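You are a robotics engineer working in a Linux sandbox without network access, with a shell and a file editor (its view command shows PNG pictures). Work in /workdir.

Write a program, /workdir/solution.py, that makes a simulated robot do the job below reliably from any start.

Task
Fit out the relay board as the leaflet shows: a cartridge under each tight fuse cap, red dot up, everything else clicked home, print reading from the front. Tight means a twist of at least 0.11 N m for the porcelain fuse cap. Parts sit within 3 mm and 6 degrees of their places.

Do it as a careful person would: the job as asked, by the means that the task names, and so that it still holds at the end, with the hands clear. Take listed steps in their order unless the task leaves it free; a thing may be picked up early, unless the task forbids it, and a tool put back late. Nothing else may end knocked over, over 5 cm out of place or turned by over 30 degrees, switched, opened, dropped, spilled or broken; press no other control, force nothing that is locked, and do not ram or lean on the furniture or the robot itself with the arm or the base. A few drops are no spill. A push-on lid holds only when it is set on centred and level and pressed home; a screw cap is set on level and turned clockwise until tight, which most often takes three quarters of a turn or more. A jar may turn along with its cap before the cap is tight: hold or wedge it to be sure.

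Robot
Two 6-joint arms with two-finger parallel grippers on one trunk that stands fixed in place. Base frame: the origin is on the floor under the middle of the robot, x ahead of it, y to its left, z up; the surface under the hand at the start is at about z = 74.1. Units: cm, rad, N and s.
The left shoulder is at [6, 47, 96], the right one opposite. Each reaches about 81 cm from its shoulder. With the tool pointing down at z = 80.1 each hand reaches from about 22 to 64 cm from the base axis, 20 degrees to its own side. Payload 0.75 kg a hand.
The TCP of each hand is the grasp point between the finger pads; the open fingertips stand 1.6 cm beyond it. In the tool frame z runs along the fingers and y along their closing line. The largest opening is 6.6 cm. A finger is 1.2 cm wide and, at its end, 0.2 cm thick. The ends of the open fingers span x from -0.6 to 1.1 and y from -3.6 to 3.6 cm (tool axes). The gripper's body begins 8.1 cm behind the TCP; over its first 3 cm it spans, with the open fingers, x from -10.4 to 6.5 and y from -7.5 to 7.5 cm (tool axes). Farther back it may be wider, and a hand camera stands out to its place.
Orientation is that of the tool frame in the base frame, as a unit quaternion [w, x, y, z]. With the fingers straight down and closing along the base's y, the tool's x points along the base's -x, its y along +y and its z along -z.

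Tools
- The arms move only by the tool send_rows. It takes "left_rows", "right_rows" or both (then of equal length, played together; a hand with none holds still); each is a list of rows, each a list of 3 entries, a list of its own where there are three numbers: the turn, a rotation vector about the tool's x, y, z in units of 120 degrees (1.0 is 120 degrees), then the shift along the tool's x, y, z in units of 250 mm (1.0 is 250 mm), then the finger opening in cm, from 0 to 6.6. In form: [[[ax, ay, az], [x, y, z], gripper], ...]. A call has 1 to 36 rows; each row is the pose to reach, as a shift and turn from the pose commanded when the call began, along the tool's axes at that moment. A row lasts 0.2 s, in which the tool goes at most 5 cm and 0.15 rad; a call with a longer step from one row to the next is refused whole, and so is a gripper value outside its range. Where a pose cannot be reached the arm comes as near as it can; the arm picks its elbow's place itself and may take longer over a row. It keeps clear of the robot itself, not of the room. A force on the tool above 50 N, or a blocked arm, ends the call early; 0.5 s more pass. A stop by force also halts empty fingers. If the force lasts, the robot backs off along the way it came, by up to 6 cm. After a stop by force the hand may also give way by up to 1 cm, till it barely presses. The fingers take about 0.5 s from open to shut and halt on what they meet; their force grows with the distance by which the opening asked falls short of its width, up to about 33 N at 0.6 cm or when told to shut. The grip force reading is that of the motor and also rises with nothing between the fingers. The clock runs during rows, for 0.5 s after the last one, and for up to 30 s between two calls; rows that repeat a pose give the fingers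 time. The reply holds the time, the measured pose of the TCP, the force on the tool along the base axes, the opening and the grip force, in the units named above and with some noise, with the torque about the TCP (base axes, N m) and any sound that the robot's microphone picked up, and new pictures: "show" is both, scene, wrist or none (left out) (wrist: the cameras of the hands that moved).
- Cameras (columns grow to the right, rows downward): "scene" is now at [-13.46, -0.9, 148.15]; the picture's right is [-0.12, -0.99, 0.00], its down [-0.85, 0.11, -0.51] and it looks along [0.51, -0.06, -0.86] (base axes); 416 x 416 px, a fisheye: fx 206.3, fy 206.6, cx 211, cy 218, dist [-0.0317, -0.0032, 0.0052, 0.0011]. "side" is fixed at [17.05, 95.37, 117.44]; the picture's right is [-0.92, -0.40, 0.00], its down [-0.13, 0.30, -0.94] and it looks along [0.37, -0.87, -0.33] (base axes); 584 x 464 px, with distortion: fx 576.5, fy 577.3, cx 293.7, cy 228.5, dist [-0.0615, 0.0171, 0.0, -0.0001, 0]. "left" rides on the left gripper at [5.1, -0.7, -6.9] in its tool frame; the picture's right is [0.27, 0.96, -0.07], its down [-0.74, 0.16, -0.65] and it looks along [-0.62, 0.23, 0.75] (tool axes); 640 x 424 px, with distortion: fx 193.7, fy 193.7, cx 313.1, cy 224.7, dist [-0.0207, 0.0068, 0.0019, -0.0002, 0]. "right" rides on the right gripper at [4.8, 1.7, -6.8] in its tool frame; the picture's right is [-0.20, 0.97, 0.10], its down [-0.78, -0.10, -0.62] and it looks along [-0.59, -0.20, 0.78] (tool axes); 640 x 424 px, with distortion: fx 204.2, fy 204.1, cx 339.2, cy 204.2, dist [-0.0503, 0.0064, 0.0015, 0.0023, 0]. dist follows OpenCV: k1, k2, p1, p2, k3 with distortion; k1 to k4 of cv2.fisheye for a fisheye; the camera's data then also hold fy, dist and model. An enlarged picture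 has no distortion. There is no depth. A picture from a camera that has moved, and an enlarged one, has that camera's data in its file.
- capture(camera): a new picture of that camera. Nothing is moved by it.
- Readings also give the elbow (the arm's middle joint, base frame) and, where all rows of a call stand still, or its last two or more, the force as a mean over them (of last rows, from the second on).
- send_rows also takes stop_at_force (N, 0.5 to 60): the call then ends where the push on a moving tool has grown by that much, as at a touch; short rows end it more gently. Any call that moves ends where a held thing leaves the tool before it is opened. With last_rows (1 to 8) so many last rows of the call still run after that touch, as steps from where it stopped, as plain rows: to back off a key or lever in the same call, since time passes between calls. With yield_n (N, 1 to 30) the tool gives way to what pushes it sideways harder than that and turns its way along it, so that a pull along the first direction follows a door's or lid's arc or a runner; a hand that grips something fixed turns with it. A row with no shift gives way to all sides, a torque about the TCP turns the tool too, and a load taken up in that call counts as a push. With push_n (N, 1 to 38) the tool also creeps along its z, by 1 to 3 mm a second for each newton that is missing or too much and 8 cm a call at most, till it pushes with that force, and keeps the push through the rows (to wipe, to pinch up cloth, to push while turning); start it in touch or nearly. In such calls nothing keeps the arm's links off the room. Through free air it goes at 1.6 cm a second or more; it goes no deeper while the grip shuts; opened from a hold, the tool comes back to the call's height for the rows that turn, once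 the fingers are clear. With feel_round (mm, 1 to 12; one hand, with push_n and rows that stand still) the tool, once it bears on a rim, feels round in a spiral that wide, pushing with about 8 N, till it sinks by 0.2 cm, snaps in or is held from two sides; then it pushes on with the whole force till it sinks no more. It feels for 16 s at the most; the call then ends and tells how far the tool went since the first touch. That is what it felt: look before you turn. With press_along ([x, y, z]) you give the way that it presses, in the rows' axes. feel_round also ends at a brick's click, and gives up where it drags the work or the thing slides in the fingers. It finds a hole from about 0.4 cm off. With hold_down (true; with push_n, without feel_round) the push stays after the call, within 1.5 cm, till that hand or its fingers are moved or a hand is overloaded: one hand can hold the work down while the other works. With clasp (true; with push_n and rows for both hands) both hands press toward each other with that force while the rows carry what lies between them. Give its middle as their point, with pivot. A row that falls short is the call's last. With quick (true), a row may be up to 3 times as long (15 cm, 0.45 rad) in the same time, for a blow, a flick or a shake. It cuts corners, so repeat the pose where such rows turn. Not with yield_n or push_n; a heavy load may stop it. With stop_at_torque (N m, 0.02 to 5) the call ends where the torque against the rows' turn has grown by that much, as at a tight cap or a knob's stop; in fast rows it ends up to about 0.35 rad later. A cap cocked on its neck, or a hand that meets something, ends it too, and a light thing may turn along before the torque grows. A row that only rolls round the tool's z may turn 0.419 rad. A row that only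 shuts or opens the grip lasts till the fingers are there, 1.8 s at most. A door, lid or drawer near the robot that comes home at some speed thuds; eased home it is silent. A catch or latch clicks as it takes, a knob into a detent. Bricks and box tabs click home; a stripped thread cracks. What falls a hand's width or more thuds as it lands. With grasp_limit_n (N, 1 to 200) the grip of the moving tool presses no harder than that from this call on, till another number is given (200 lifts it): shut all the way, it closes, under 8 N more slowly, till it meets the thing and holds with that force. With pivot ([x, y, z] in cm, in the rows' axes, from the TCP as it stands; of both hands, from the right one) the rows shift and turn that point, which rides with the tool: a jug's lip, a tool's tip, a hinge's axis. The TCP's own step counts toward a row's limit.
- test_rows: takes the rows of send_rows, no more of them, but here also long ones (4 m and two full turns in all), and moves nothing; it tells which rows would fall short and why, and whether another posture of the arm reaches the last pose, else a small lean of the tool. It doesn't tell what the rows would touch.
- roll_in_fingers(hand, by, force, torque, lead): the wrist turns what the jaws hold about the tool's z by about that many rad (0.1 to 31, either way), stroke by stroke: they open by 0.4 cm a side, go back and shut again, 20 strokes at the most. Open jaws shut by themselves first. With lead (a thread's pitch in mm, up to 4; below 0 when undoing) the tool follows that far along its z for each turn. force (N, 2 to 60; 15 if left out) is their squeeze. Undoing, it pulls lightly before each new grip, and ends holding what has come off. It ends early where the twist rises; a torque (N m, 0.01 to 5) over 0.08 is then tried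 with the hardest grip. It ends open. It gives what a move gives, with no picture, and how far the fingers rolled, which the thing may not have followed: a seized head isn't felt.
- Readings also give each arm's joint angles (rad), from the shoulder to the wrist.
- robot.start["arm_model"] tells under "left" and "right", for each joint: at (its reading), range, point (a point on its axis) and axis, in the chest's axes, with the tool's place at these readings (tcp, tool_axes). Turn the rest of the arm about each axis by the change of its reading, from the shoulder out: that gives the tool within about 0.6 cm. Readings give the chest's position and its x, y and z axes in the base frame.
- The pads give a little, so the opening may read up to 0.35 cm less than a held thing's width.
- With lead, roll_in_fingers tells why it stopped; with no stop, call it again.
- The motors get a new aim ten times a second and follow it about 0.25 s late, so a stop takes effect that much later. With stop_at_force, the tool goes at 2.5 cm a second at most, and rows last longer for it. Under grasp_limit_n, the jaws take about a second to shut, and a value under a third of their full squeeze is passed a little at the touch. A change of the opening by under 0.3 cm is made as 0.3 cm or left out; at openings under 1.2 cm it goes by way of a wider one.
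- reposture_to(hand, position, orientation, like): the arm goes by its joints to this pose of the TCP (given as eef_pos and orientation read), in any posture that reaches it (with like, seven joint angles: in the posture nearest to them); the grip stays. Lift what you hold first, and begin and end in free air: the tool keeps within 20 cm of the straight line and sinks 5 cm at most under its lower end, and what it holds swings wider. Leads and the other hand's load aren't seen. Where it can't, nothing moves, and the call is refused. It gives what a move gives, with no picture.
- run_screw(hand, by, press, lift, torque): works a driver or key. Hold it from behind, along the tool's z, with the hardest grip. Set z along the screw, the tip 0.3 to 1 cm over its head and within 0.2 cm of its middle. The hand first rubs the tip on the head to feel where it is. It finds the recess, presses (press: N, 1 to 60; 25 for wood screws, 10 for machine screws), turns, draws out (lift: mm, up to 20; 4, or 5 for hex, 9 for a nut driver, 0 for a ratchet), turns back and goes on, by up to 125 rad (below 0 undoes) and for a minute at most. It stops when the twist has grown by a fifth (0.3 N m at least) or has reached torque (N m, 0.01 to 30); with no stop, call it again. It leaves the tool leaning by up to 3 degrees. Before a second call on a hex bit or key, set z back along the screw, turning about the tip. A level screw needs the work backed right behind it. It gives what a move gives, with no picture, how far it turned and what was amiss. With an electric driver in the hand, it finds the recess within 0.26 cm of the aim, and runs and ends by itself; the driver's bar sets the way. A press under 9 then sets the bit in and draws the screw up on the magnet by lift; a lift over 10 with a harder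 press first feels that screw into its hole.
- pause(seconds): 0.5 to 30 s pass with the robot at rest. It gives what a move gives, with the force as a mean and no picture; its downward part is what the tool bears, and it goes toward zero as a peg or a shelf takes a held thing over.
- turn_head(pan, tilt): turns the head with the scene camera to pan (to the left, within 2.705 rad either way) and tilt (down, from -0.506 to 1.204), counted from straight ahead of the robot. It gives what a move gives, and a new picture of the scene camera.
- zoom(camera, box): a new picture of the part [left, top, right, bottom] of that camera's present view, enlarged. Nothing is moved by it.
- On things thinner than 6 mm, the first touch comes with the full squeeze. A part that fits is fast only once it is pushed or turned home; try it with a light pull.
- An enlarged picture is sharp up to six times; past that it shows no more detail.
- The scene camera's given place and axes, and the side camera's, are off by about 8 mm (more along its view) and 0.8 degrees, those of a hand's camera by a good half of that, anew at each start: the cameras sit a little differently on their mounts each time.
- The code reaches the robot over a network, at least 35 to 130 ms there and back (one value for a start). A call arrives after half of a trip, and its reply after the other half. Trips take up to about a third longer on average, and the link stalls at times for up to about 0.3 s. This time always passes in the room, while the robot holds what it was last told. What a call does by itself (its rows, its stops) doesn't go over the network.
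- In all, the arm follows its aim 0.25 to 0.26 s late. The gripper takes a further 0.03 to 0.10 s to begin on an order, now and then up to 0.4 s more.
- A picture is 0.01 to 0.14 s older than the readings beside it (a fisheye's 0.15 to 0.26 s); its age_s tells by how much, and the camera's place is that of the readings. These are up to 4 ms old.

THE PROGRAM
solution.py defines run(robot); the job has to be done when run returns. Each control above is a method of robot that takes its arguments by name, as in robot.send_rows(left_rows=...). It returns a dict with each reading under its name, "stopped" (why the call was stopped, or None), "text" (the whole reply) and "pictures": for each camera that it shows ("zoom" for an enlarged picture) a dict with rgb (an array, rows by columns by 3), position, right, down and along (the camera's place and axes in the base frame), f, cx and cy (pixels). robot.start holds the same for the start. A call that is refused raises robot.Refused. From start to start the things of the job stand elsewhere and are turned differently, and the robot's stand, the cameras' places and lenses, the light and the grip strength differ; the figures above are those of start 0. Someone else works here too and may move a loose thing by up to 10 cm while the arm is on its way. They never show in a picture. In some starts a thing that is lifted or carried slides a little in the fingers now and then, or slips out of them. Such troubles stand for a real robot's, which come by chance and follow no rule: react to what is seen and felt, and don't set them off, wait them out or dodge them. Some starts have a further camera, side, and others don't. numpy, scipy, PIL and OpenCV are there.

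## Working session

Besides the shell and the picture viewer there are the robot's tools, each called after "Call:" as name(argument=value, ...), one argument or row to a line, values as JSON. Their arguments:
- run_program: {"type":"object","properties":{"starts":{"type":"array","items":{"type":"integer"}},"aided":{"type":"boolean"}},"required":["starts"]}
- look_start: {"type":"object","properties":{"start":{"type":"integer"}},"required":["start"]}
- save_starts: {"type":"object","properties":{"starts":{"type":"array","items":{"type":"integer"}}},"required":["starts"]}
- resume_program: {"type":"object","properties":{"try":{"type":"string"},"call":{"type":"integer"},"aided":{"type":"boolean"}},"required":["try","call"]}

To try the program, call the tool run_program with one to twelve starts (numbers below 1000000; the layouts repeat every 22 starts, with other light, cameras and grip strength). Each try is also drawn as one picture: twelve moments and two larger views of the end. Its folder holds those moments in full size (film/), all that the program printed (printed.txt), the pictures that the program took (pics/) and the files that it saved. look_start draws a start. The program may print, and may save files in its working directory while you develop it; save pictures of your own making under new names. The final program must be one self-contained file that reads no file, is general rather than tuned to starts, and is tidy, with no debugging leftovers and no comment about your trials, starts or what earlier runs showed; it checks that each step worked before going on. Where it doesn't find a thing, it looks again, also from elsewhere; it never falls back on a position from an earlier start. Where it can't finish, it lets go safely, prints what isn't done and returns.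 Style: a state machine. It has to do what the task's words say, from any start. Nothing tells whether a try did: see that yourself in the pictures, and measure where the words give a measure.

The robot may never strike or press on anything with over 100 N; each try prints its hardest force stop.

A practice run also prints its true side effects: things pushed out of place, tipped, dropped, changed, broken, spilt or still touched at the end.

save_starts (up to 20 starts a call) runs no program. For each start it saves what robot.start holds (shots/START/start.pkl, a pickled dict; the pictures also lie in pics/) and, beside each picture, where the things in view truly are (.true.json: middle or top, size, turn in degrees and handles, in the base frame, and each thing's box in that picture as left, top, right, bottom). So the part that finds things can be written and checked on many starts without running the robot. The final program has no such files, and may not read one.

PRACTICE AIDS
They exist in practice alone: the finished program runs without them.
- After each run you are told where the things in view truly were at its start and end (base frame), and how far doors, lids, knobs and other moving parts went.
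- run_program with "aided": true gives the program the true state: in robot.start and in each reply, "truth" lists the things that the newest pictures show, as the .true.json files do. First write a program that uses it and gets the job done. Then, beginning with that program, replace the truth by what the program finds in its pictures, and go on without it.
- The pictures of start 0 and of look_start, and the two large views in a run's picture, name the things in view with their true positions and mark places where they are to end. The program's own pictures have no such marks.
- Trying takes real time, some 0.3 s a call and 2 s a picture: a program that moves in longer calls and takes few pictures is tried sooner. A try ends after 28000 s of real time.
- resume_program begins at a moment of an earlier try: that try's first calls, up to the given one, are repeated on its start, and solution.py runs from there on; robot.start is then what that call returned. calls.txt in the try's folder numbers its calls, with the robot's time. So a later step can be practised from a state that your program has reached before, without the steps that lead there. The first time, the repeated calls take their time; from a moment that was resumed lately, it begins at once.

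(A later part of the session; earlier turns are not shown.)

```bash
cd /workdir && cat src/f_*.py
```

```text
# --------------------------------------------------------------------------- the bench

@dataclasses.dataclass
class Hold:
    """A place for the pads on a part: their bearing in degrees, their distance, how far off its middle and how high."""
    yaw: float
    width: float
    along: float
    height: float
    cost: float = 0.0


@dataclasses.dataclass(eq=False)
class Kind:
    """A kind of part. Heights are those of its foot over the board's plate."""
    name: str
    make: object
    seats: list
    entry: float  # where it meets its socket
    home: float  # where it ends
    stiff: float  # how much of the way to there takes force, at the most
    holds: list
    sides: int = 1  # in how many turns about its axis it is the same
    fastening: str = "click"
    shape: Shape = None

    @property
    def is_slender(self):
        return self.shape.radius > 6

    @property
    def is_round(self):
        return self.sides > 4

    def yaws(self, place, step):
        """The turns about the vertical that make a difference to a part in this pose."""
        return np.arange(0, 360 / (self.sides if abs(place[2, 2]) > 0.99 else 1), step) * DEG

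    def rests(self):
        """How it can rest on the table: upright, on a side, on its top."""
        tips = [turn(y=np.pi / 2), turn(y=-np.pi / 2), turn(x=np.pi / 2), turn(x=-np.pi / 2)]
        tips = tips[:1] if self.is_round else tips[3:] if self.is_slender else tips
        tips = [tip @ pose(-self.shape.middle) for tip in (*tips, turn(x=np.pi))]
        return [np.eye(4)] + [shift(z=-apply(tip, self.shape.points)[:, 2].min()) @ tip for tip in tips]


def by_faces(width, depth, *heights, along=(0,), cost=0):
    """Holds on opposite faces of a box, the best first."""
    return [Hold(yaw, depth if yaw % 180 == 0 else width, offset, height, cost + 0.4 * rank)
            for rank, (offset, height) in enumerate(itertools.product(along, heights)) for yaw in (0, 90, 180, 270)]


def by_corners(width, depth, height):
    """Holds on opposite upright edges of a box, for a seat that no hand reaches squarely."""
    skew = np.arctan2(depth, width) / DEG
    return [Hold(yaw + side * skew, np.hypot(width, depth), 0, height, 1.0) for yaw in (90, 270) for side in (-1, 1)]


def kit():
    """The kinds of parts in the leaflet's order."""
    relay_holds, cover_holds = by_faces(2.09, 2.69, 3.1), by_faces(14.2, 3.09, 1.25, along=(0, -1.5, 1.5))[::4]
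    return [
        Kind("fuse cartridge", cartridge_shape, FUSE_SEATS[::-1], 1.9, 0.8, 1.3, [Hold(0, 2.1, 0, 4.2)], 24, "friction"),
        Kind("fuse cap", cap_shape, FUSE_SEATS[::-1], 5.8, 2.3, THREAD_LENGTH, [Hold(0, 3.36, 0, 2.9)], 24, "thread"),
        Kind("contact block", contact_block_shape, [CONTACTOR_SEAT], 6.9, 6.2, 0.4,
             by_faces(4.37, 4.5, 1.6, 2.3, 3.0) + by_corners(4.38, 1.93, 3.55)),
        Kind("timer", timer_shape, TIMER_SEATS, 2.1, 1.0, 0.65,
             by_faces(3.96, 4.96, 4.9, 4.0) + by_faces(3.96, 4.96, 5.1, along=(-1.3,), cost=3.2)),
        Kind("blue relay", lambda: relay_shape(BLUE), RELAY_SEATS[::3], 1.9, 1.0, 0.6, relay_holds),
        Kind("orange relay", lambda: relay_shape(ORANGE), RELAY_SEATS[1:3], 1.9, 1.0, 0.6, relay_holds),
        Kind("duct cover", cover_shape, COVER_SEATS, 3.4, 1.95, 0.22, cover_holds, 2),
        Kind("green terminal block", lambda: terminal_shape(4, GREEN), TERMINAL_SEATS[:1], 1.4, 0.4, 0.6,
             by_faces(4.04, 1.78, 2.3)),
        Kind("orange terminal block", lambda: terminal_shape(3, ORANGE), TERMINAL_SEATS[1:], 1.4, 0.4, 0.6,
             by_faces(3.04, 1.78, 2.3)),
    ]


@dataclasses.dataclass(eq=False)
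class Part:
    kind: Kind
    place: np.ndarray
    seat: tuple = None

    @property
    def thing(self):
        return self.kind.shape, self.place

    @property
    def middle(self):
        return apply(self.place, self.kind.shape.middle)

    @property
    def has_fallen(self):
        return lean_of(self.place) > 25 * DEG

    def is_near(self, place):
        change = to_vector(inv(self.place) @ place)
        return norm(change[:3]) < 0.8 and norm(change[3:]) < 7 * DEG


LIKELY, CERTAIN = 1.08, 1.22
CELLS, CELL_RADIUS = list(itertools.product(range(27, 80, 14), range(-33, 55, 14))), 10


def recognise(view, kind, place, reach, others, may_lean=False):
    """Looks for a part near a pose, at any turn about the vertical: the score (up to 2) and pose of the best match."""
    shape = kind.shape
    density = min(view.focal / norm((place - view.camera)[:3, 3]), 45 / shape.radius)
    yaws = kind.yaws(place, 7.5 if kind.is_slender else 15)

    def match(guess, reaches, shifts=(0.5, 0.5, 0.01), turns=(0.1, 0.1, 10 if len(yaws) > 1 else 0.1)):
        near = view.towards(apply(guess, shape.middle), density, shape.radius + 1.5)
        fit, share = fit_edges([near], shape, guess, guess, spread(shifts, turns, shape.level(guess)), others, reaches)
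        return share + locate(view, shape, fit, 0.3, [0], others, density)[0][0], fit

    sectors = np.array_split(yaws - yaws[len(yaws) // 2], 4 if yaws[-1] > np.pi else 1)
    matches = [match(locate(view, shape, place, reach, sector, others, 0.6 * density)[0][1], (4, 2)) for sector in sectors]
    score, place = max(match(place, (8, 4, 2)), *matches, key=first)
    if kind.is_slender and may_lean:
        score, place = match(slide_to_ends(view, shape, place, others), (4, 2))
    if may_lean and score < 1.45 and Obstacles(others, -np.inf).clearance(apply(place, shape.hull())) < 0.5:
        leans = [shape.turned(place, x * DEG, y * DEG) for x, y in itertools.product((-20, 0, 20), repeat=2)]
        leaning = max((match(lean, (8, 5, 3, 2), 0.6, 10) for lean in leans), key=first)
        return leaning if leaning[0] > score + 0.15 else (score, place)
    return score, place


def redness(view, place, shape):
    """How red the middle of a part's top is."""
    red, green, _ = np.log(sample(view.rgb, view.pixels(apply(place, disc(0.2, shape.high[2])))[None])[0].T + 12)
    return (red - green).max()


def covered(view, things):
    """The pixels on and closely around some things."""
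    return cv2.dilate((Drawing(view, things).owner >= 0).view(np.uint8), np.ones((5, 5))) > 0


class Obstacles:
    """The table, some things' blocks, and the poses of the tool at which something has gone wrong."""

    def __init__(self, things, table, mishaps=()):
        solids = np.concatenate([shape.solids for shape, _ in things])
        places = np.array([place @ pose(solid[:3]) for shape, place in things for solid in shape.solids])
        self.table, self.axes, self.middles = table, places[:, :3, :3], places[:, None, :3, 3]
        self.halves, self.radii, self.mishaps = solids[:, None, 3:6], solids[:, None, 6], mishaps

    def distances(self, points, which=np.s_[:]):
        gaps = np.abs((points - self.middles[which]) @ self.axes[which]) - self.halves[which]
        x, y = gaps[..., 0] + self.radii[which], gaps[..., 1] + self.radii[which]
        return outside(outside(x, y) - self.radii[which], gaps[..., 2])

    def clearance(self, points, enough=3.0):
        """The least distance from any of the points to anything, up to `enough`."""
        middle = points.mean(0, keepdims=True)
        near = self.distances(middle)[:, 0] < norm(points - middle, axis=1).max() + enough
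        return min(self.distances(points, near).min(initial=enough), points[:, 2].min() - self.table)


def outside(a, b):
    """The distance to a corner's region, from the distances to its two sides; below 0 inside it."""
    return np.where((a > 0) & (b > 0), np.sqrt(a * a + b * b), np.maximum(a, b))


class Bench:
    """What is known of the board and the parts."""

    def __init__(self):
        self.kinds, self.parts, self.board_sightings, self.finger_sightings = kit(), [], [], []
        self.board = pose((51, 5, 75.3), (0, 0, -np.pi / 2))
        self.map, self.bare_map, self.clutter, self.mishaps, self.lost_at = None, None, [], [], {}
        self.resize(1.0)

    def resize(self, scale):
        self.scale, self.board_shape = scale, board_shape().finish(scale)
        for kind in self.kinds:
            kind.shape = kind.make().finish(scale)

    @property
    def table(self):
        return self.board[2, 3] - PLATE_HEIGHT * self.scale

    def on_board(self, seat, height):
        return self.board @ shift(*np.r_[seat, height] * self.scale)

    def off_board(self, point):
        """How far a point lies outside the board's plate."""
        return (np.abs(apply(inv(self.board), point))[..., :2] - np.multiply(PLATE_SIZE, self.scale / 2)).max(-1)

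    def things(self, without=None):
        return [part.thing for part in self.parts if part is not without]

    def scene(self, without=None):
        return [(self.board_shape, self.board), *self.things(without)]

    def find_board(self, view):
        """Searches a wide picture of the bench for the board; says whether it is there."""
        outward = self.board[:3, 3] - view.camera[:3, 3]
        matches = [locate(view, self.board_shape, shift(*outward * farther) @ self.board, 18,
                          np.arange(-16, 17, 4) * DEG, density=2)[0] for farther in (-0.06, 0, 0.06)]
        guess, doubt = max(matches, key=first)[1], spread(4, (1, 1, 5))
        place = match_patches(view, self.board_shape, guess, guess, doubt, (), 14, 12)
        place, share = fit_edges([view], self.board_shape, place, guess, doubt, reaches=(4, 2))
        if share < 0.4:
            return False
        outward = place[:3, 3] - view.camera[:3, 3]
        nearer = (self.board[2, 3] - view.camera[2, 3]) / outward[2]
        self.board = pose(view.camera[:3, 3] + nearer * outward, (0, 0, yaw_of(place)))
        self.resize(self.scale * nearer)
        return True

    def sight_fingers(self, arm):
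        """Measures where a hand camera really sits, by the fingers that it shows."""
        view, (shape, tool) = arm.look(arm.tool[:3, 3], 5), arm.fingers()
        doubt = spread((0.4, 0.4, 0.7), 0.3, arm.eye)
        place, share = max((fit_edges([view], shape, shift(*view.camera[:3, 2] * farther) @ tool, tool, doubt,
                                      reaches=(30, 20, 10, 4)) for farther in (-1, 0, 1)), key=second)
        if share > 0.35:
            self.finger_sightings.append((arm, apply(inv(tool @ arm.eye) @ place, PAD)))
            arm.eye = shift(*(PAD - apply(inv(tool) @ place, PAD))) @ arm.eye
        return share > 0.35

    def sight_board(self, arm):
        """Measures the board with a hand camera, and with it the errors of that arm."""
        view, shape, place, others = arm.look(), self.board_shape, self.board, [arm.fingers()]
        doubt = spread(1.5, 4, inv(place) @ view.camera)
        for half, reach in ((14, 20), (10, 6)):
            place = match_patches(view.reduced(2), shape, place, self.board, doubt, others, half, reach)
        place, share = fit_edges([view], shape, place, self.board, doubt, others, (6, 3))
        if share > 0.45:
            seen = inv(arm.tool @ arm.eye) @ place
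            seen[:3, 3] /= self.scale
            self.board_sightings.append((arm, arm.joints, seen))
            self.calibrate()
        return share > 0.45

    def calibrate(self):
        """Fits the board's pose and size, and each arm's joint offsets, camera mount and lean, to all sightings."""
        arms = list(dict.fromkeys(arm for arm, _, _ in self.board_sightings))
        usual = np.r_[np.array([0.4, 0.4, 0.4, 3, 3, 3]) * DEG, 0.35, 0.35, 0.6, np.full(5, 0.4 * DEG)]
        former = np.r_[self.board[:3, 3], yaw_of(self.board), self.scale]

        def softened(miss):
            return miss / (1 + miss @ miss / 12) ** 0.25

        def misfit(values):
            self.board = pose(values[:3], (0, 0, values[3]))
            misses = [(values[:5] - former) / (2, 2, 0.7, 2 * DEG, 0.03)]
            for arm, errors in zip(arms, values[5:].reshape(len(arms), -1)):
                arm.offsets, arm.eye = errors[:6], arm.told_eye @ from_vector(errors[6:12])
                arm.lean = pose(arm.shoulder, (*errors[12:], 0)) @ pose(-arm.shoulder)
                misses.append(errors / usual)
            for arm, joints, seen in self.board_sightings:
                expected = inv(arm.forward(joints) @ arm.eye) @ self.board
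                expected[:3, 3] /= values[4]
                misses.append(softened(to_vector(seen @ inv(expected)) / np.repeat([0.04, 0.12 * DEG], 3)))
            misses += [softened((apply(arm.eye, seen) - PAD) / 0.03) for arm, seen in self.finger_sightings]
            return np.concatenate(misses)

        start = [np.r_[arm.offsets, to_vector(inv(arm.told_eye) @ arm.eye), to_vector(arm.lean)[3:5]] for arm in arms]
        values = least_squares(misfit, np.concatenate([former, *start]), x_scale="jac", max_nfev=12).x
        misfit(values)
        self.resize(values[4])

    def find_parts(self, views, kind, spots, reach, leads, fingers=None):
        """Searches around some poses for parts of one kind that are not accounted for, following so many leads."""
        def is_free(place):
            core = apply(place, shape.middle + (shape.hull() - shape.middle) * 0.7)
            return Obstacles(self.scene(), self.table).clearance(core) > -0.2 or place[2, 2] > 0.8 and any(
                norm((place - self.on_board(seat, kind.home))[:3, 3]) < 1.5 for seat in self.open_seats(kind))

        def is_new(place):
            return all(norm((place - other)[:3, 3]) > 2.5 or norm((place - other)[2]) > 0.5 for other in places)

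        shape, matches, places = kind.shape, [], []
        others = [fingers, *self.scene()] if fingers else self.things()
        step, density = (12, 2.5) if kind.is_slender else (20 if fingers else 45, 4.5)
        for spot in spots:
            view = best_view(views, spot[:3, 3])
            if view.inside(view.pixels(spot[:3, 3]), -60):
                matches += locate(view, shape, spot, reach, kind.yaws(spot, step), others, density, most=2 + leads // 5)
        for _, place in sorted(matches, key=first, reverse=True):
            if len(places) < leads and is_new(place) and is_free(place):
                places.append(place)
        found = sorted((recognise(best_view(views, place[:3, 3]), kind, place, 0.6 * shape.radius, others)
                        for place in places), key=first, reverse=True)
        if fingers:
            found = [recognise(views[0], kind, place, 1, others, True) for score, place in found[:3] if score > 0.7]
        for score, place in sorted(found, key=first, reverse=True):
            if score > CERTAIN and self.missing(kind) and is_free(place) and all(
                    norm(apply(place, shape.middle) - part.middle) > 1.5 for part in self.parts if part.kind is kind):
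                self.parts.append(Part(kind, place))
        return found

    def forget(self, part):
        self.lost_at[part.kind] = part.middle
        self.parts.remove(part)

    def take_stock(self, views):
        """Forgets the parts that are no longer at their place on the mat, and finds those that stand on it."""
        for part in [part for part in self.parts if self.off_board(part.middle) > 0]:
            score, place = recognise(best_view(views, part.middle), part.kind, part.place, 1.5, self.scene(part))
            if score < (LIKELY if part.is_near(place) else CERTAIN):
                self.forget(part)
            elif not part.is_near(place):
                part.place = place
        spots = [shift(x, y, self.table) for x, y in CELLS if self.off_board((x, y, self.table)) > -7]
        for leads, kind in itertools.product((8, 30), self.kinds):
            if self.missing(kind):
                self.find_parts(views, kind, spots, CELL_RADIUS, leads)
        self.map = view = from_above(views, self.table)
        if not self.bare_map:
            bare = cv2.inpaint(view.rgb.astype(np.uint8), covered(view, self.things()).view(np.uint8), 3, cv2.INPAINT_TELEA)
            self.bare_map = View(bare, view.focal, view.centre, view.camera)
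        self.map_clutter()

    def changes(self):
        """Where the bench looks otherwise than it should: for each patch, the points at which a part may lie."""
        change = np.log(self.map.rgb + 12) - np.log(self.bare_map.rgb + 12)
        change -= np.median(change, (0, 1))
        differs = (norm(np.diff(change), axis=2) > 0.22) | (np.abs(change.mean(2)) > 0.35)
        differs &= self.map.off_mat() & ~covered(self.map, [TRUNK, *self.things()])
        patches = cv2.dilate(cv2.erode(differs.view(np.uint8), np.ones((3, 3))), np.ones((7, 7)))
        _, _, sizes, middles = cv2.connectedComponentsWithStats(patches)
        for index in 1 + np.argsort(-sizes[1:, cv2.CC_STAT_AREA])[:5]:
            points = [self.map.onto(middles[index], (0, 0, self.table + 1.3 + level)) - (0, 0, 1.3)
                      for level in (0, 1.3, 2.8, 4.3)]
            yield [point for point in points if point is points[0] or self.off_board(point) < 2]

    def open_seats(self, kind):
        return [seat for seat in kind.seats if not any(part.kind is kind and part.seat == seat for part in self.parts)]

    def missing(self, kind):
        return len(kind.seats) - sum(part.kind is kind for part in self.parts)

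    def map_clutter(self):
        """Puts blocks where anything else stands on the mat. What reaches far back is a leaflet, which leans."""
        view, loose = self.map, [part.thing for part in self.parts if not part.seat]
        known = covered(view, [TRUNK, (self.board_shape, self.board), *loose])
        foreign = (view.off_mat() & self.bare_map.off_mat() & ~known).astype(np.float32)
        foreign = cv2.morphologyEx(foreign, cv2.MORPH_OPEN, cv2.getStructuringElement(cv2.MORPH_ELLIPSE, (11, 11)))
        x, y, z = view.camera[:3, 3]
        distances, self.clutter = np.arange(36, 120, 0.25), []
        for bearing in np.arange(-50, 54, 1.4) * DEG:
            ray = pose((x, y, self.table), (0, 0, bearing))
            taken = sample(foreign, view.pixels(apply(ray, np.outer(distances, (1, 0, 0))))[None])[0] > 0.5
            for near, far in distances[np.diff(np.r_[False, taken[:-1], False])].reshape(-1, 2):
                if far - near > 7 and apply(ray, (near, 0, 0))[0] > self.board[0, 3] + 12:
                    self.clutter.append((block(4, 2, 30), ray @ shift(near) @ turn(y=20 * DEG) @ shift(2)))
                elif far - near > 2.2:
                    depth, height = 0.6 * (far - near), min(0.6 * (z - self.table) * (1 - near / far), 6)
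                    self.clutter.append((block(depth, 1.6, height), ray @ shift(near + depth / 2)))

    def obstacles(self, without=None):
        return Obstacles([TRUNK, *self.clutter, *self.scene(without)], self.table, self.mishaps)

    def anchor(self, views):
        """Corrects the given pose of pictures from one viewpoint by where they show the board."""
        central = best_view(views, self.board[:3, 3])
        doubt = spread(1.5, 1.2, inv(self.board) @ central.camera)
        place = match_patches(central.reduced(2), self.board_shape, self.board, self.board, doubt, self.things(), 14, 24)
        place = match_patches(central, self.board_shape, place, self.board, doubt, self.things(), 14, 8)
        place, _ = fit_edges(views, self.board_shape, place, self.board, doubt, self.things(), (4, 2))
        for view in views:
            view.camera = self.board @ inv(place) @ view.camera
```

```bash
cd /workdir && cat src/g_*.py src/e_*.py
```

```text
# --------------------------------------------------------------------------- planning

def hand_pose(point, yaw, tilt=0):
    """The tool at a point, its fingers leaning by `tilt` degrees towards the bearing `yaw`."""
    return pose(point, (0, 0, yaw * DEG)) @ turn(y=np.pi - tilt * DEG)


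# The hand comes at a part from this far back, and its bodies are drawn out by as much.
HOVER = 5.5
GRIPPER_BODY = np.concatenate([lattice((-3.5, -7.5, -12 - HOVER), (3.5, 7.5, -8.1), 3.2),
                               lattice((-10.4, -3, -12 - HOVER), (-5.5, 3, -8.1), 3.2),
                               lattice((-3.5, -3.5, -22 - HOVER), (3.5, 3.5, -22), 6)])
CAMERA_BODY = lattice((-1.1, -1.1, -1.1 - HOVER), (1.1,) * 3, 2)
FINGER_ROOM, LEAST_WRIST_BEND = 0.4, 0.3
DETOUR = 3.0  # the cost of setting a part down and taking it anew
STAGING_SPOTS = list(itertools.product((27, 32), range(-18, 19, 6)))


@functools.lru_cache(maxsize=None)
def finger_points(opening):
    points = []
    for z in np.r_[np.arange(1.6, -3.7, -0.525), -4.3, -4.9, -5.9, -7.0]:
        back, front, _, outer = (np.interp(z, np.array(FINGER)[:, 0], column) for column in np.array(FINGER).T[1:])
        points += [(x, side * (opening / 2 + outer), z) for x in np.linspace(back, front, 4) for side in (-1, 1)]
    return np.array(points)


def body_points(arm):
    return np.r_[GRIPPER_BODY, CAMERA_BODY + arm.eye[:3, 3]]


@dataclasses.dataclass(eq=False)
class Grasp:
    arm: Arm
    pose: np.ndarray  # of the tool, in the part's axes
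    width: float
    cost: float


@dataclasses.dataclass(eq=False)
class Move:
    """Taking a part to a goal. `spin` is the turn of its symmetry at which it is taken."""
    part: Part
    grasp: Grasp
    spin: np.ndarray
    goal: np.ndarray
    cost: float
    purpose: str = "stage"

    @property
    def start(self):
        return self.part.place @ self.spin @ self.grasp.pose


def cheapest(moves):
    """The best of some moves; None if none of them can be made."""
    return min((move for move in moves if move and np.isfinite(move.cost)), key=lambda move: move.cost, default=None)


def grasps_of(holds, tilts, arms, scale):
    """All grasps at some holds. Those from which the camera sees the part's side cost least."""
    return [Grasp(arm, turn(z=hold.yaw * DEG) @ hand_pose((hold.along * scale, 0, hold.height * scale), 0, tilt) @ pose(-PAD),
                  hold.width * scale, hold.cost + ((tilt - 10) / (35 if tilt > 10 else 20)) ** 2 + max(hold.width - 4.5, 0))
            for arm, hold, tilt in itertools.product(arms, holds, tilts)]


def fallen_grasps(part, leans, arms, scale):
    """Grasps on a fallen part's sides; they lean by so many degrees from its present top towards the next."""
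    heights = (part.kind.holds[0].height, part.kind.shape.middle[2] / scale)
    holds = [dataclasses.replace(hold, along=along, height=height)
             for hold, along, height in itertools.product(part.kind.holds[:4], (0, -0.5, 0.5), heights)]
    tilts = np.outer((-1, 1), np.subtract(180 if part.place[2, 2] < -0.7 else 90, leans)).ravel()
    return [dataclasses.replace(grasp, cost=2 * norm(apply(grasp.pose, PAD)[:2]) + max(grasp.width - 4.5, 0))
            for grasp in grasps_of(holds, tilts, arms, scale)]


def end_grasps(shape, arms):
    """Grasps on the foot and the top of a part that lies on its side."""
    return [Grasp(arm, pose(shape.middle, (0, 0, roll * DEG)) @ turn(x=side * np.pi / 2) @ pose(-PAD - (0, 0, 0.3)),
                  shape.high[2], 3.0) for arm, roll, side in itertools.product(arms, range(0, 360, 15), (-1, 1))]


def strain(arm, tool, opening, obstacles):
    """How awkward a pose of the hand is, by reach and by room; infinite where it cannot be taken."""
    if abs(tool[2, 1]) > 0.45 or tool[2, 2] > 0 or opening > OPEN:
        return np.inf
    joints, stretch = arm.backward(tool), norm(arm.wrist(tool))
    if joints is None or stretch > STRETCH - 0.5 or arm.backward(arm.within_reach(tool @ shift(z=-HOVER))) is None:
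        return np.inf
    margin = min(np.abs(joints - JOINT_RANGE).min(), joints[4] - LEAST_WRIST_BEND)
    fingers = obstacles.clearance(apply(tool, finger_points(round(opening, 1))), 1.0)
    body = obstacles.clearance(apply(tool, body_points(arm)), 1.8) if fingers > 0.1 else 0
    if body < 0.3 or margin < 0.03:
        return np.inf
    excesses = [(stretch - 55.5) / 2, (0.2 - margin) / 0.12, (0.9 - fingers) / 0.4, (1.8 - body) / 0.7]
    excesses += [2 - norm((tool - mishap) / (0.3, 0.3, 0.3, 1.2)) for mishap in obstacles.mishaps]
    return (np.maximum(excesses, 0) ** 2).sum()


def rate(grasp, kind, place, obstacles):
    """The strain of a grasp on a part at some pose, and the turn of the part's symmetry that it is least at."""
    spins = [turn(z=2 * np.pi * i / kind.sides) for i in range(kind.sides)]
    strains = [strain(grasp.arm, place @ spin @ grasp.pose, grasp.width + 2 * FINGER_ROOM, obstacles) for spin in spins]
    return min(strains), spins[np.argmin(strains)]


def ranked(grasps, ratings):
    """(cost, grasp, spin) of rated grasps, the best first."""
    return sorted(((grasp.cost + cost, grasp, spin) for grasp, (cost, spin) in zip(grasps, ratings)), key=first)


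def best_picks(part, grasps, obstacles):
    return ranked(grasps, [rate(grasp, part.kind, part.place, obstacles) for grasp in grasps])[:20]


def move_to(spot, part, picks, obstacles):
    """The cheapest way to take a part to a spot with one of some ranked grasps."""
    rated = [(cost, grasp, spin, *rate(grasp, part.kind, spot, obstacles)) for cost, grasp, spin in picks]
    cost, grasp, spin, more, end = min(rated, key=lambda option: option[0] + option[3])
    return Move(part, grasp, spin, spot @ end, cost + more)


def stroke_range(grasp, place, obstacles):
    """The cost of screwing a cap with this grasp, and the turns about its axis that a stroke goes from and to."""
    yaws = np.arange(0, 360, 5) * DEG
    strains = [strain(grasp.arm, place @ turn(z=yaw) @ grasp.pose, grasp.width + 2 * FINGER_ROOM, obstacles)
               for yaw in yaws] * 2
    return min((max(strains[end:end + steps + 1]) + 60 / steps, yaws[end] + yaws[steps], yaws[end])
               for end in range(len(yaws)) for steps in range(4, 25))


def free_spots(kind, rests, obstacles):
    """Poses in which a part can be set down in front of the board."""
    hull = kind.shape.hull()
    spots = [pose((x, y, obstacles.table), (0, 0, yaw)) @ rest
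             for (x, y), rest in itertools.product(STAGING_SPOTS, rests) for yaw in kind.yaws(rest, 30)]
    return [spot for spot in spots if obstacles.clearance(apply(shift(z=1.5) @ spot, hull)) > 1.2]


def detours(part, picks, sequels, obstacles):
    """Moves to free spots that leave a part's same side up; each costs as well what the best grasp for its sequel does."""
    rest = max(part.kind.rests(), key=lambda rest: rest[2, :3] @ part.place[2, :3] - 3 * abs(rest[2, 2] - part.place[2, 2]))
    for spot in free_spots(part.kind, [rest], obstacles):
        move = move_to(spot, part, picks, obstacles)
        yield dataclasses.replace(move, cost=DETOUR + move.cost / 2 + move_to(spot, part, sequels, obstacles).cost)


def plan_drag(arms, part, obstacles):
    """Hooking the fingertips over the far edge of a flat part and drawing it within reach; None if that is no help."""
    arm = min(arms, key=lambda arm: norm(arm.shoulder - part.middle))
    inward, shape = (arm.shoulder - part.middle) * [1, 1, 0], part.kind.shape
    if norm(inward) < 56.5:
        return None
    outline = apply(shift(z=1.5) @ part.place, lattice(shape.low - (0, 0, 0.7), shape.high, 1.0))
    ways = [apply(turn(z=veer), unit(inward)) * (norm(inward) - 53.5) / np.cos(1.2 * veer)
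            for veer in np.array([0, -12, 12, -24, 24]) * DEG]
    way = max(ways, key=lambda way: min(obstacles.clearance(outline + share * way, 0.7) for share in (0.25, 0.5, 0.75, 1)))
    edge = (shape.high[:2] / np.maximum(np.abs(unit(inward) @ part.place[:3, :2]), 0.01)).min()
    bearing, moves = np.arctan2(-inward[1], -inward[0]) / DEG, []
    for (rank, beyond), tilt in itertools.product(enumerate((1.0, 0.6, 0.3, -edge)), range(10, 61, 2)):
        top = part.middle + shape.middle - unit(inward) * (edge + beyond)
        start, end = (hand_pose(point, bearing, lean) @ shift(-FINGER[-1][2], 0, -FINGER[-1][0])
                      for point, lean in ((top, tilt), (top + way, max(tilt - 1.5 * norm(way), 10))))
        touch = Grasp(arm, inv(part.place) @ start, 2.5, 10 + 2 * rank ** 2 + (tilt / 20) ** 2)
        cost = sum(strain(arm, between(start, end, share), touch.width, obstacles) for share in np.linspace(0, 1, 5))
        moves.append(Move(part, touch, np.eye(4), end @ inv(touch.pose), touch.cost + cost, "drag"))
    return cheapest(moves)


def plan_righting(bench, arms, part):
    """Standing a fallen part up, or laying it from its top on a side; else taking it to where that can be done."""
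    kind, obstacles = part.kind, bench.obstacles(part)
    picks = best_picks(part, fallen_grasps(part, range(25, 66, 10), arms, bench.scale), obstacles)
    rests = kind.rests()[1:-1] if part.place[2, 2] < -0.7 else kind.rests()[:1]
    move = cheapest(move_to(spot, part, picks, obstacles) for spot in free_spots(kind, rests, obstacles))
    if move and move.cost < 2 * DETOUR:
        return move
    grasps = fallen_grasps(part, range(-45, 46, 15), arms, bench.scale) + end_grasps(kind.shape, arms)
    sequels = [(grasp.cost, grasp, None) for grasp in fallen_grasps(part, [35], arms, bench.scale)]
    return cheapest([move, *detours(part, best_picks(part, grasps, obstacles), sequels, obstacles)])


def plan_clearing(bench, arms, part):
    """Taking the nearest loose part that can be taken away from one that it may be hemming in."""
    neighbours = [(Obstacles([other.thing], -np.inf).clearance(apply(part.place, part.kind.shape.hull()), 6), other)
                  for other in bench.parts if other is not part and not other.seat]
    for distance, other in sorted(neighbours, key=first):
        if distance < 6 and other.has_fallen:
            yield plan_righting(bench, arms, other)
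        elif distance < 6:
            obstacles = bench.obstacles(other)
            picks = best_picks(other, grasps_of(other.kind.holds, range(-40, 61, 10), arms, bench.scale), obstacles)
            spots = [spot for spot in free_spots(other.kind, [np.eye(4)], obstacles) if norm(spot[:3, 3] - part.middle) > 14]
            yield cheapest(move_to(spot, other, picks, obstacles) for spot in spots)


def plan_move(bench, arms, part, seat):
    """The best next move of a part: to its seat, or to a spot from which it can be taken anew."""
    if part.has_fallen:
        return plan_righting(bench, arms, part)
    kind, obstacles, home = part.kind, bench.obstacles(part), bench.on_board(seat, part.kind.home)
    grasps = grasps_of(kind.holds, range(-70, 71, 5), arms, bench.scale)
    picks = [rate(grasp, kind, part.place, obstacles) for grasp in grasps]
    if kind.fastening == "thread":
        ends = [(cost, turn(z=start)) for cost, start, _ in (stroke_range(grasp, home, obstacles) for grasp in grasps)]
    else:
        ends = [rate(grasp, kind, home, obstacles) for grasp in grasps]
    is_in_seat = norm((part.place - home)[:2, 3]) < 0.5
    if kind.is_round and is_in_seat:
        picks = [(cost, turn(z=yaw_of(inv(part.place) @ home)) @ spin) for cost, spin in ends]
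    moves = [Move(part, grasp, pick[1], home @ end[1], grasp.cost + pick[0] / 2 + end[0], "fit")
             for grasp, pick, end in zip(grasps, picks, ends)]
    picks, ends = ranked(grasps, picks)[:16], ranked(grasps, ends)[:6]
    if kind.is_slender and picks[0][0] > 4.5 and (drag := plan_drag(arms, part, obstacles)):
        return drag
    if min(move.cost for move in moves) > DETOUR + ends[0][0] + picks[0][0] / 2 and not is_in_seat:
        moves += detours(part, picks, ends, obstacles)
    return cheapest(moves)


def plan_look(arms, point, obstacles):
    """The cost, the arm and the tool's pose for a look at a point from above."""
    tools = [(tilt, hand_pose(point, yaw, tilt) @ shift(-3, 0, -15))
             for yaw, tilt in itertools.product(range(-90, 91, 30), range(0, 46, 15))]
    return min(((strain(arm, tool, OPEN, obstacles) + tilt / 10 + norm(arm.shoulder - point) / 50, arm, tool)
                for arm in arms for tilt, tool in tools), key=first)


def route(arm, goal, obstacles, load=np.zeros((0, 3))):
    """Joints that take the hand, and the points of its load, up, across and down to a pose."""
    points = np.r_[body_points(arm), finger_points(round(max(arm.width, arm.opening), 1)), load]
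    routes = []
    for level in obstacles.table + np.arange(10, 30, 3):
        start, end = (arm.within_reach(shift(z=max(level - tool[2, 3], 0)) @ tool) for tool in (arm.tool, goal))
        up, down = arm.line(arm.tool, start), arm.line(end, goal)
        across = np.linspace(up[-1], down[0], int(4 * rows_between(start, end)) + 2)
        room = min(obstacles.clearance(apply(arm.forward(joints), points)) for joints in across)
        routes.append((room, [*up, *across, *down]))
        if room > 2.0:
            break
    return max(routes, key=first)[1]


# --------------------------------------------------------------------------- an arm

SHOULDER = np.array([6.0, 47.0, 96.0])
UPPER_ARM, UPPER_ARM_BEND, FOREARM, HAND = 30.585, 0.1959, 30.0, 19.97
STRETCH = 59.9
JOINT_AXES = (2, 1, 1, 2, 1, 2)
LINKS = [shift(), shift(UPPER_ARM * np.sin(UPPER_ARM_BEND), 0, UPPER_ARM * np.cos(UPPER_ARM_BEND)),
         shift(), shift(z=FOREARM), shift(), shift(z=HAND)]
JOINT_RANGE = np.array([[-1.7, -1.3, 0.2, -2.1, 0.12, -2.9], [1.7, 1.21, 2.9, 2.1, 2.1, 2.9]])
STIFFNESS = np.array([270.0, 270.0, 200.0, 110.0, 130.0, 20.0])  # N m a radian
# Friction leaves each joint this far from its aim, after it has turned up (first row) or down its scale.
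PLAY = np.array([[-0.2, 0.05, -0.25, -0.2, -0.25, -0.3], [0.2, 1.15, 1.15, 0.2, 0.4, 0.3]]) * DEG
PLAY_WITH_REACH = np.outer([0.3, 1.2], [0, 1, 0, 0, 0, 0]) * DEG
OPEN = 6.6


class Setback(Exception):
    """A step did not work."""


def between(start, goal, share):
    """The pose part of the way from one pose to another."""
    return start @ from_vector(share * to_vector(inv(start) @ goal))


def rows_between(start, goal):
    """How many rows of the longest kind the way between two poses takes."""
    step = to_vector(inv(start) @ goal)
    return max(norm(step[:3]) / 4.5, norm(step[3:]) / 0.135)


def zoom_box(picture, middle, half_height):
    """A box of the picture's own proportions, moved to lie inside it."""
    size = np.array(np.shape(picture["rgb"])[1::-1])
    half = size * np.clip(half_height / size[1], 1 / 12, 0.499)
    middle = np.clip(middle, half, size - half)
    return np.r_[middle - half, middle + half].tolist()


class Arm:
    """One arm. Its `joints` are the motors' readings; `offsets`, `lean` and `eye` turn them into true poses."""

    def __init__(self, robot, name):
        self.robot, self.name, self.side = robot, name, 1 if name == "left" else -1
        self.shoulder = SHOULDER * [1, self.side, 1]
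        self.lens = robot.start["pictures"][name]
        self.offsets, self.lean, self.trim = np.zeros(6), np.eye(4), np.zeros((2, 6))
        self.opening, self.sounds = OPEN, ""
        self.read(robot.start)
        self.eye = self.told_eye = inv(self.tool) @ camera_pose(self.lens)
        self.lose_aim()

    def chain(self, angles):
        """The tool's pose at these angles, and a point on each joint's axis and its direction."""
        place, points, axes = pose(self.shoulder), [], []
        for angle, axis, link in zip(angles, JOINT_AXES, LINKS):
            points.append(place[:3, 3])
            axes.append(place[:3, axis])
            place = place @ pose(turn=np.eye(3)[axis] * angle) @ link
        return place, np.array(points), np.array(axes)

    def forward(self, joints):
        return self.lean @ self.chain(joints + self.offsets)[0]

    def wrist(self, tool):
        """Where the wrist is, from the shoulder."""
        return apply(inv(self.lean) @ tool, (0, 0, -HAND)) - self.shoulder

    def backward(self, tool):
        """The joints for a pose of the tool, or None if it is out of reach."""
        x, y, z = self.wrist(tool)
        distance = norm((x, y, z))
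        if not 15 < distance < STRETCH:
            return None
        bend = np.arccos((distance ** 2 - UPPER_ARM ** 2 - FOREARM ** 2) / (2 * UPPER_ARM * FOREARM))
        upper = np.arctan2(np.hypot(x, y), z) - np.arctan2(FOREARM * np.sin(bend), UPPER_ARM + FOREARM * np.cos(bend))
        wrist = turn(y=-upper - bend) @ turn(z=-np.arctan2(y, x)) @ inv(self.lean) @ tool
        joints = np.array([np.arctan2(y, x), upper - UPPER_ARM_BEND, bend + UPPER_ARM_BEND,
                           np.arctan2(wrist[1, 2], wrist[0, 2]), lean_of(wrist),
                           np.arctan2(wrist[2, 1], -wrist[2, 0])]) - self.offsets
        return joints if ((joints > JOINT_RANGE[0]) & (joints < JOINT_RANGE[1])).all() else None

    def within_reach(self, tool, spare=0.02):
        """The pose, drawn towards the shoulder as far as the arm needs."""
        wrist = self.wrist(tool)
        return shift(*unit(wrist) * min(STRETCH - spare - norm(wrist), 0)) @ tool

    def jacobian(self, point):
        _, points, axes = self.chain(self.joints + self.offsets)
        return np.c_[np.cross(axes, point - points), axes].T

    def play(self, joints):
        return PLAY + PLAY_WITH_REACH * np.sin(joints[1] + UPPER_ARM_BEND) + self.trim

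    @property
    def tool(self):
        return self.forward(self.joints)

    def read(self, reply):
        self.angles = list(reply[self.name + "_joint angles"])
        self.joints = np.delete(self.angles, 2) * np.where(np.equal(JOINT_AXES, 2), -self.side, 1)
        rounding = reply[self.name + "_eef_pos"] - self.chain(self.joints)[0][:3, 3]
        self.joints += np.linalg.pinv(self.jacobian(self.tool[:3, 3])[:3], 0.2) @ rounding
        self.width = reply[self.name + "_grip_width"]
        self.force = np.array(reply.get(self.name + "_mean force", reply[self.name + "_wrist_force"]))
        self.torque = np.array(reply[self.name + "_torque"])

    def lose_aim(self):
        self.aim, self.aim_known = self.joints.copy(), False

    def find_aim(self):
        """Rows count from the commanded pose, which only this move in free air makes known."""
        aim = self.joints - self.play(self.joints).mean(0)
        place = self.chain(aim)[0]
        x, y, z, w = Rotation.from_matrix(place[:3, :3]).as_quat().tolist()
        self.read(self.robot.reposture_to(hand=self.name, position=place[:3, 3].tolist(), orientation=[w, x, y, z],
                                          like=self.angles))
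        self.aim, self.aim_known = aim, True

    def send(self, aims, **options):
        """Commands these aims of the joints, one after the other."""
        steps = [self.aim]
        for aim in aims:
            count = int(rows_between(self.chain(steps[-1])[0], self.chain(aim)[0])) + 1
            steps += list(np.linspace(steps[-1], aim, count + 1)[1:])
        for batch in np.array_split(steps[1:], (len(steps) + 34) // 36):
            start = inv(self.chain(self.aim)[0])
            moves = [to_vector(start @ self.chain(aim)[0]) for aim in batch]
            rows = [[(move[3:] / (120 * DEG)).tolist(), (move[:3] / 25).tolist(), self.opening] for move in moves]
            reply = self.robot.send_rows(**{self.name + "_rows": rows}, **options)
            self.read(reply)
            self.sounds += reply["text"]
            if reply["stopped"] or "out of reach" in reply["text"] and (batch != self.aim).any():
                self.lose_aim()
                raise Setback(reply["stopped"] or "the arm fell short")
            self.aim = batch[-1]

    def follow(self, path, speed=0.7, free=True):
        """Takes the joints along a path, aiming past it by their play; in free air that play is learnt."""
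        path = np.array([self.joints, *path])
        tools = [self.forward(joints) for joints in path]
        marks = np.cumsum([0] + [rows_between(*pair) + 1e-6 for pair in zip(tools, tools[1:])])
        left = np.cumsum(np.minimum(0.04 * 2.0 ** np.minimum(np.arange(int(marks[-1] / speed) + 6), 6), speed))
        stations = marks[-1] - np.r_[left[left < marks[-1]][::-1], 0]
        points = np.stack([np.interp(stations, marks, column) for column in path.T], 1)
        aims, reached = [self.aim], self.joints
        for joints in points:
            rising, falling = joints > reached + 0.03 * DEG, joints < reached - 0.03 * DEG
            up, down = joints - self.play(joints)
            aims.append(np.where(rising, up, np.where(falling, down, aims[-1])))
            reached = np.where(rising | falling, joints, reached)
        self.send(aims[1:])
        if free:
            pulled = np.abs(aims[-1] - [up, down]) < 0.04 * DEG
            lesson = np.clip(0.15 * (self.joints - reached), -0.05 * DEG, 0.05 * DEG)
            self.trim = np.clip(self.trim + pulled * lesson, -0.5 * DEG, 0.5 * DEG)

    def reach(self, tool):
        joints = self.backward(self.within_reach(tool))
        if joints is None:
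            raise Setback("a pose is out of reach")
        return joints

    def line(self, start, goal):
        """Joints along the straight way between two poses."""
        shares = np.linspace(0, 1, int(3 * rows_between(start, goal)) + 2)[1:]
        return [self.reach(between(start, goal, share)) for share in shares]

    def move(self, goal, speed=0.3, free=True):
        self.follow(self.line(self.tool, goal), speed, free)

    def error(self, goal, tip):
        """The shift of a point of the tool, and the turn, that are still missing."""
        tool = self.tool
        return np.r_[apply(goal, tip) - apply(tool, tip), to_vector(goal @ inv(tool))[3:]]

    def nudge(self, step):
        """A step of all joints. Where one is stuck, repeating the step draws on it harder, within bounds."""
        up, down = self.joints + step - self.play(self.joints)
        aim = np.clip(self.aim + step / 2, down - 0.7 * DEG, up + 0.7 * DEG)
        self.send([np.select([step > 0.05 * DEG, step < -0.05 * DEG], [np.maximum(aim, up), np.minimum(aim, down)], aim)])

    def settle(self, goal, tip, sideways=0.05, upwards=0.35, tries=20):
        """Works off what is left of the way. Shoulder and elbow stick and slip, so small steps go to the wrist."""
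        weights = 1 / np.r_[0.03, 0.03, 0.5, np.full(3, DEG)]
        ease = np.array([0.05, 0, 0, 1, 1, 1]) * DEG
        for leeway in np.maximum(np.linspace(-1, 2.5, tries), 1):
            error = self.error(goal, tip)
            if norm(error[:3]) > 0.8:
                self.move(goal)
            elif max(norm(error[:2]) / 0.5, abs(error[2]) / upwards, norm(error[3:]) / (1.6 * DEG)) > leeway:
                self.nudge(self.reach(goal) - self.joints)
            elif norm(error[:2]) > sideways * leeway:
                slopes = self.jacobian(apply(goal, tip)) * weights[:, None] * ease
                step = ease * np.linalg.solve(slopes.T @ slopes + np.eye(6), slopes.T @ (error * weights))
                up, down = self.joints + step - self.play(self.joints)
                self.send([np.clip(self.aim + 0.6 * step, down - 0.7 * DEG, up + 0.7 * DEG)])
            else:
                return
        self.lose_aim()
        raise Setback("the hand does not get to its place")

    @property
    def has_snapped(self):
        return self.sounds.rfind("snap") > self.sounds.rfind("pop")

    def grip(self, opening, **options):
        self.opening = float(np.clip(opening, 0, OPEN))
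        self.send([self.aim] * 3, **options)

    def push(self, tool, tip, force):
        """Aims past a pose by as much as makes a point of the tool press down with this force."""
        levers = self.jacobian(apply(tool, tip))[2] / -100
        joints = self.reach(tool)
        up, down = self.play(joints)
        aim = joints + force * levers / STIFFNESS - (up + down + (up - down) * np.tanh(2 * (force + 1) * levers)) / 2
        self.send([*np.linspace(self.aim, aim, 4)[1:], aim, aim])

    def look(self, point=None, radius=None):
        """The hand camera's picture: all of it, or `radius` cm around a point."""
        camera = self.tool @ self.eye
        middle, half = np.array([self.lens["cx"], self.lens["cy"]]), np.inf
        if point is not None:
            x, y, z = apply(inv(camera), point)
            density = self.lens["f"] / max(z, NEAR)
            middle, half = middle + np.array([x, y]) * density, radius * density
        view = View.of(self.robot.zoom(camera=self.name, box=zoom_box(self.lens, middle, half))["pictures"]["zoom"])
        view.camera = camera @ inv(self.chain(self.joints)[0] @ self.told_eye) @ view.camera
        return view

    def fingers(self):
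        return fingers_shape(self.width), self.tool
```

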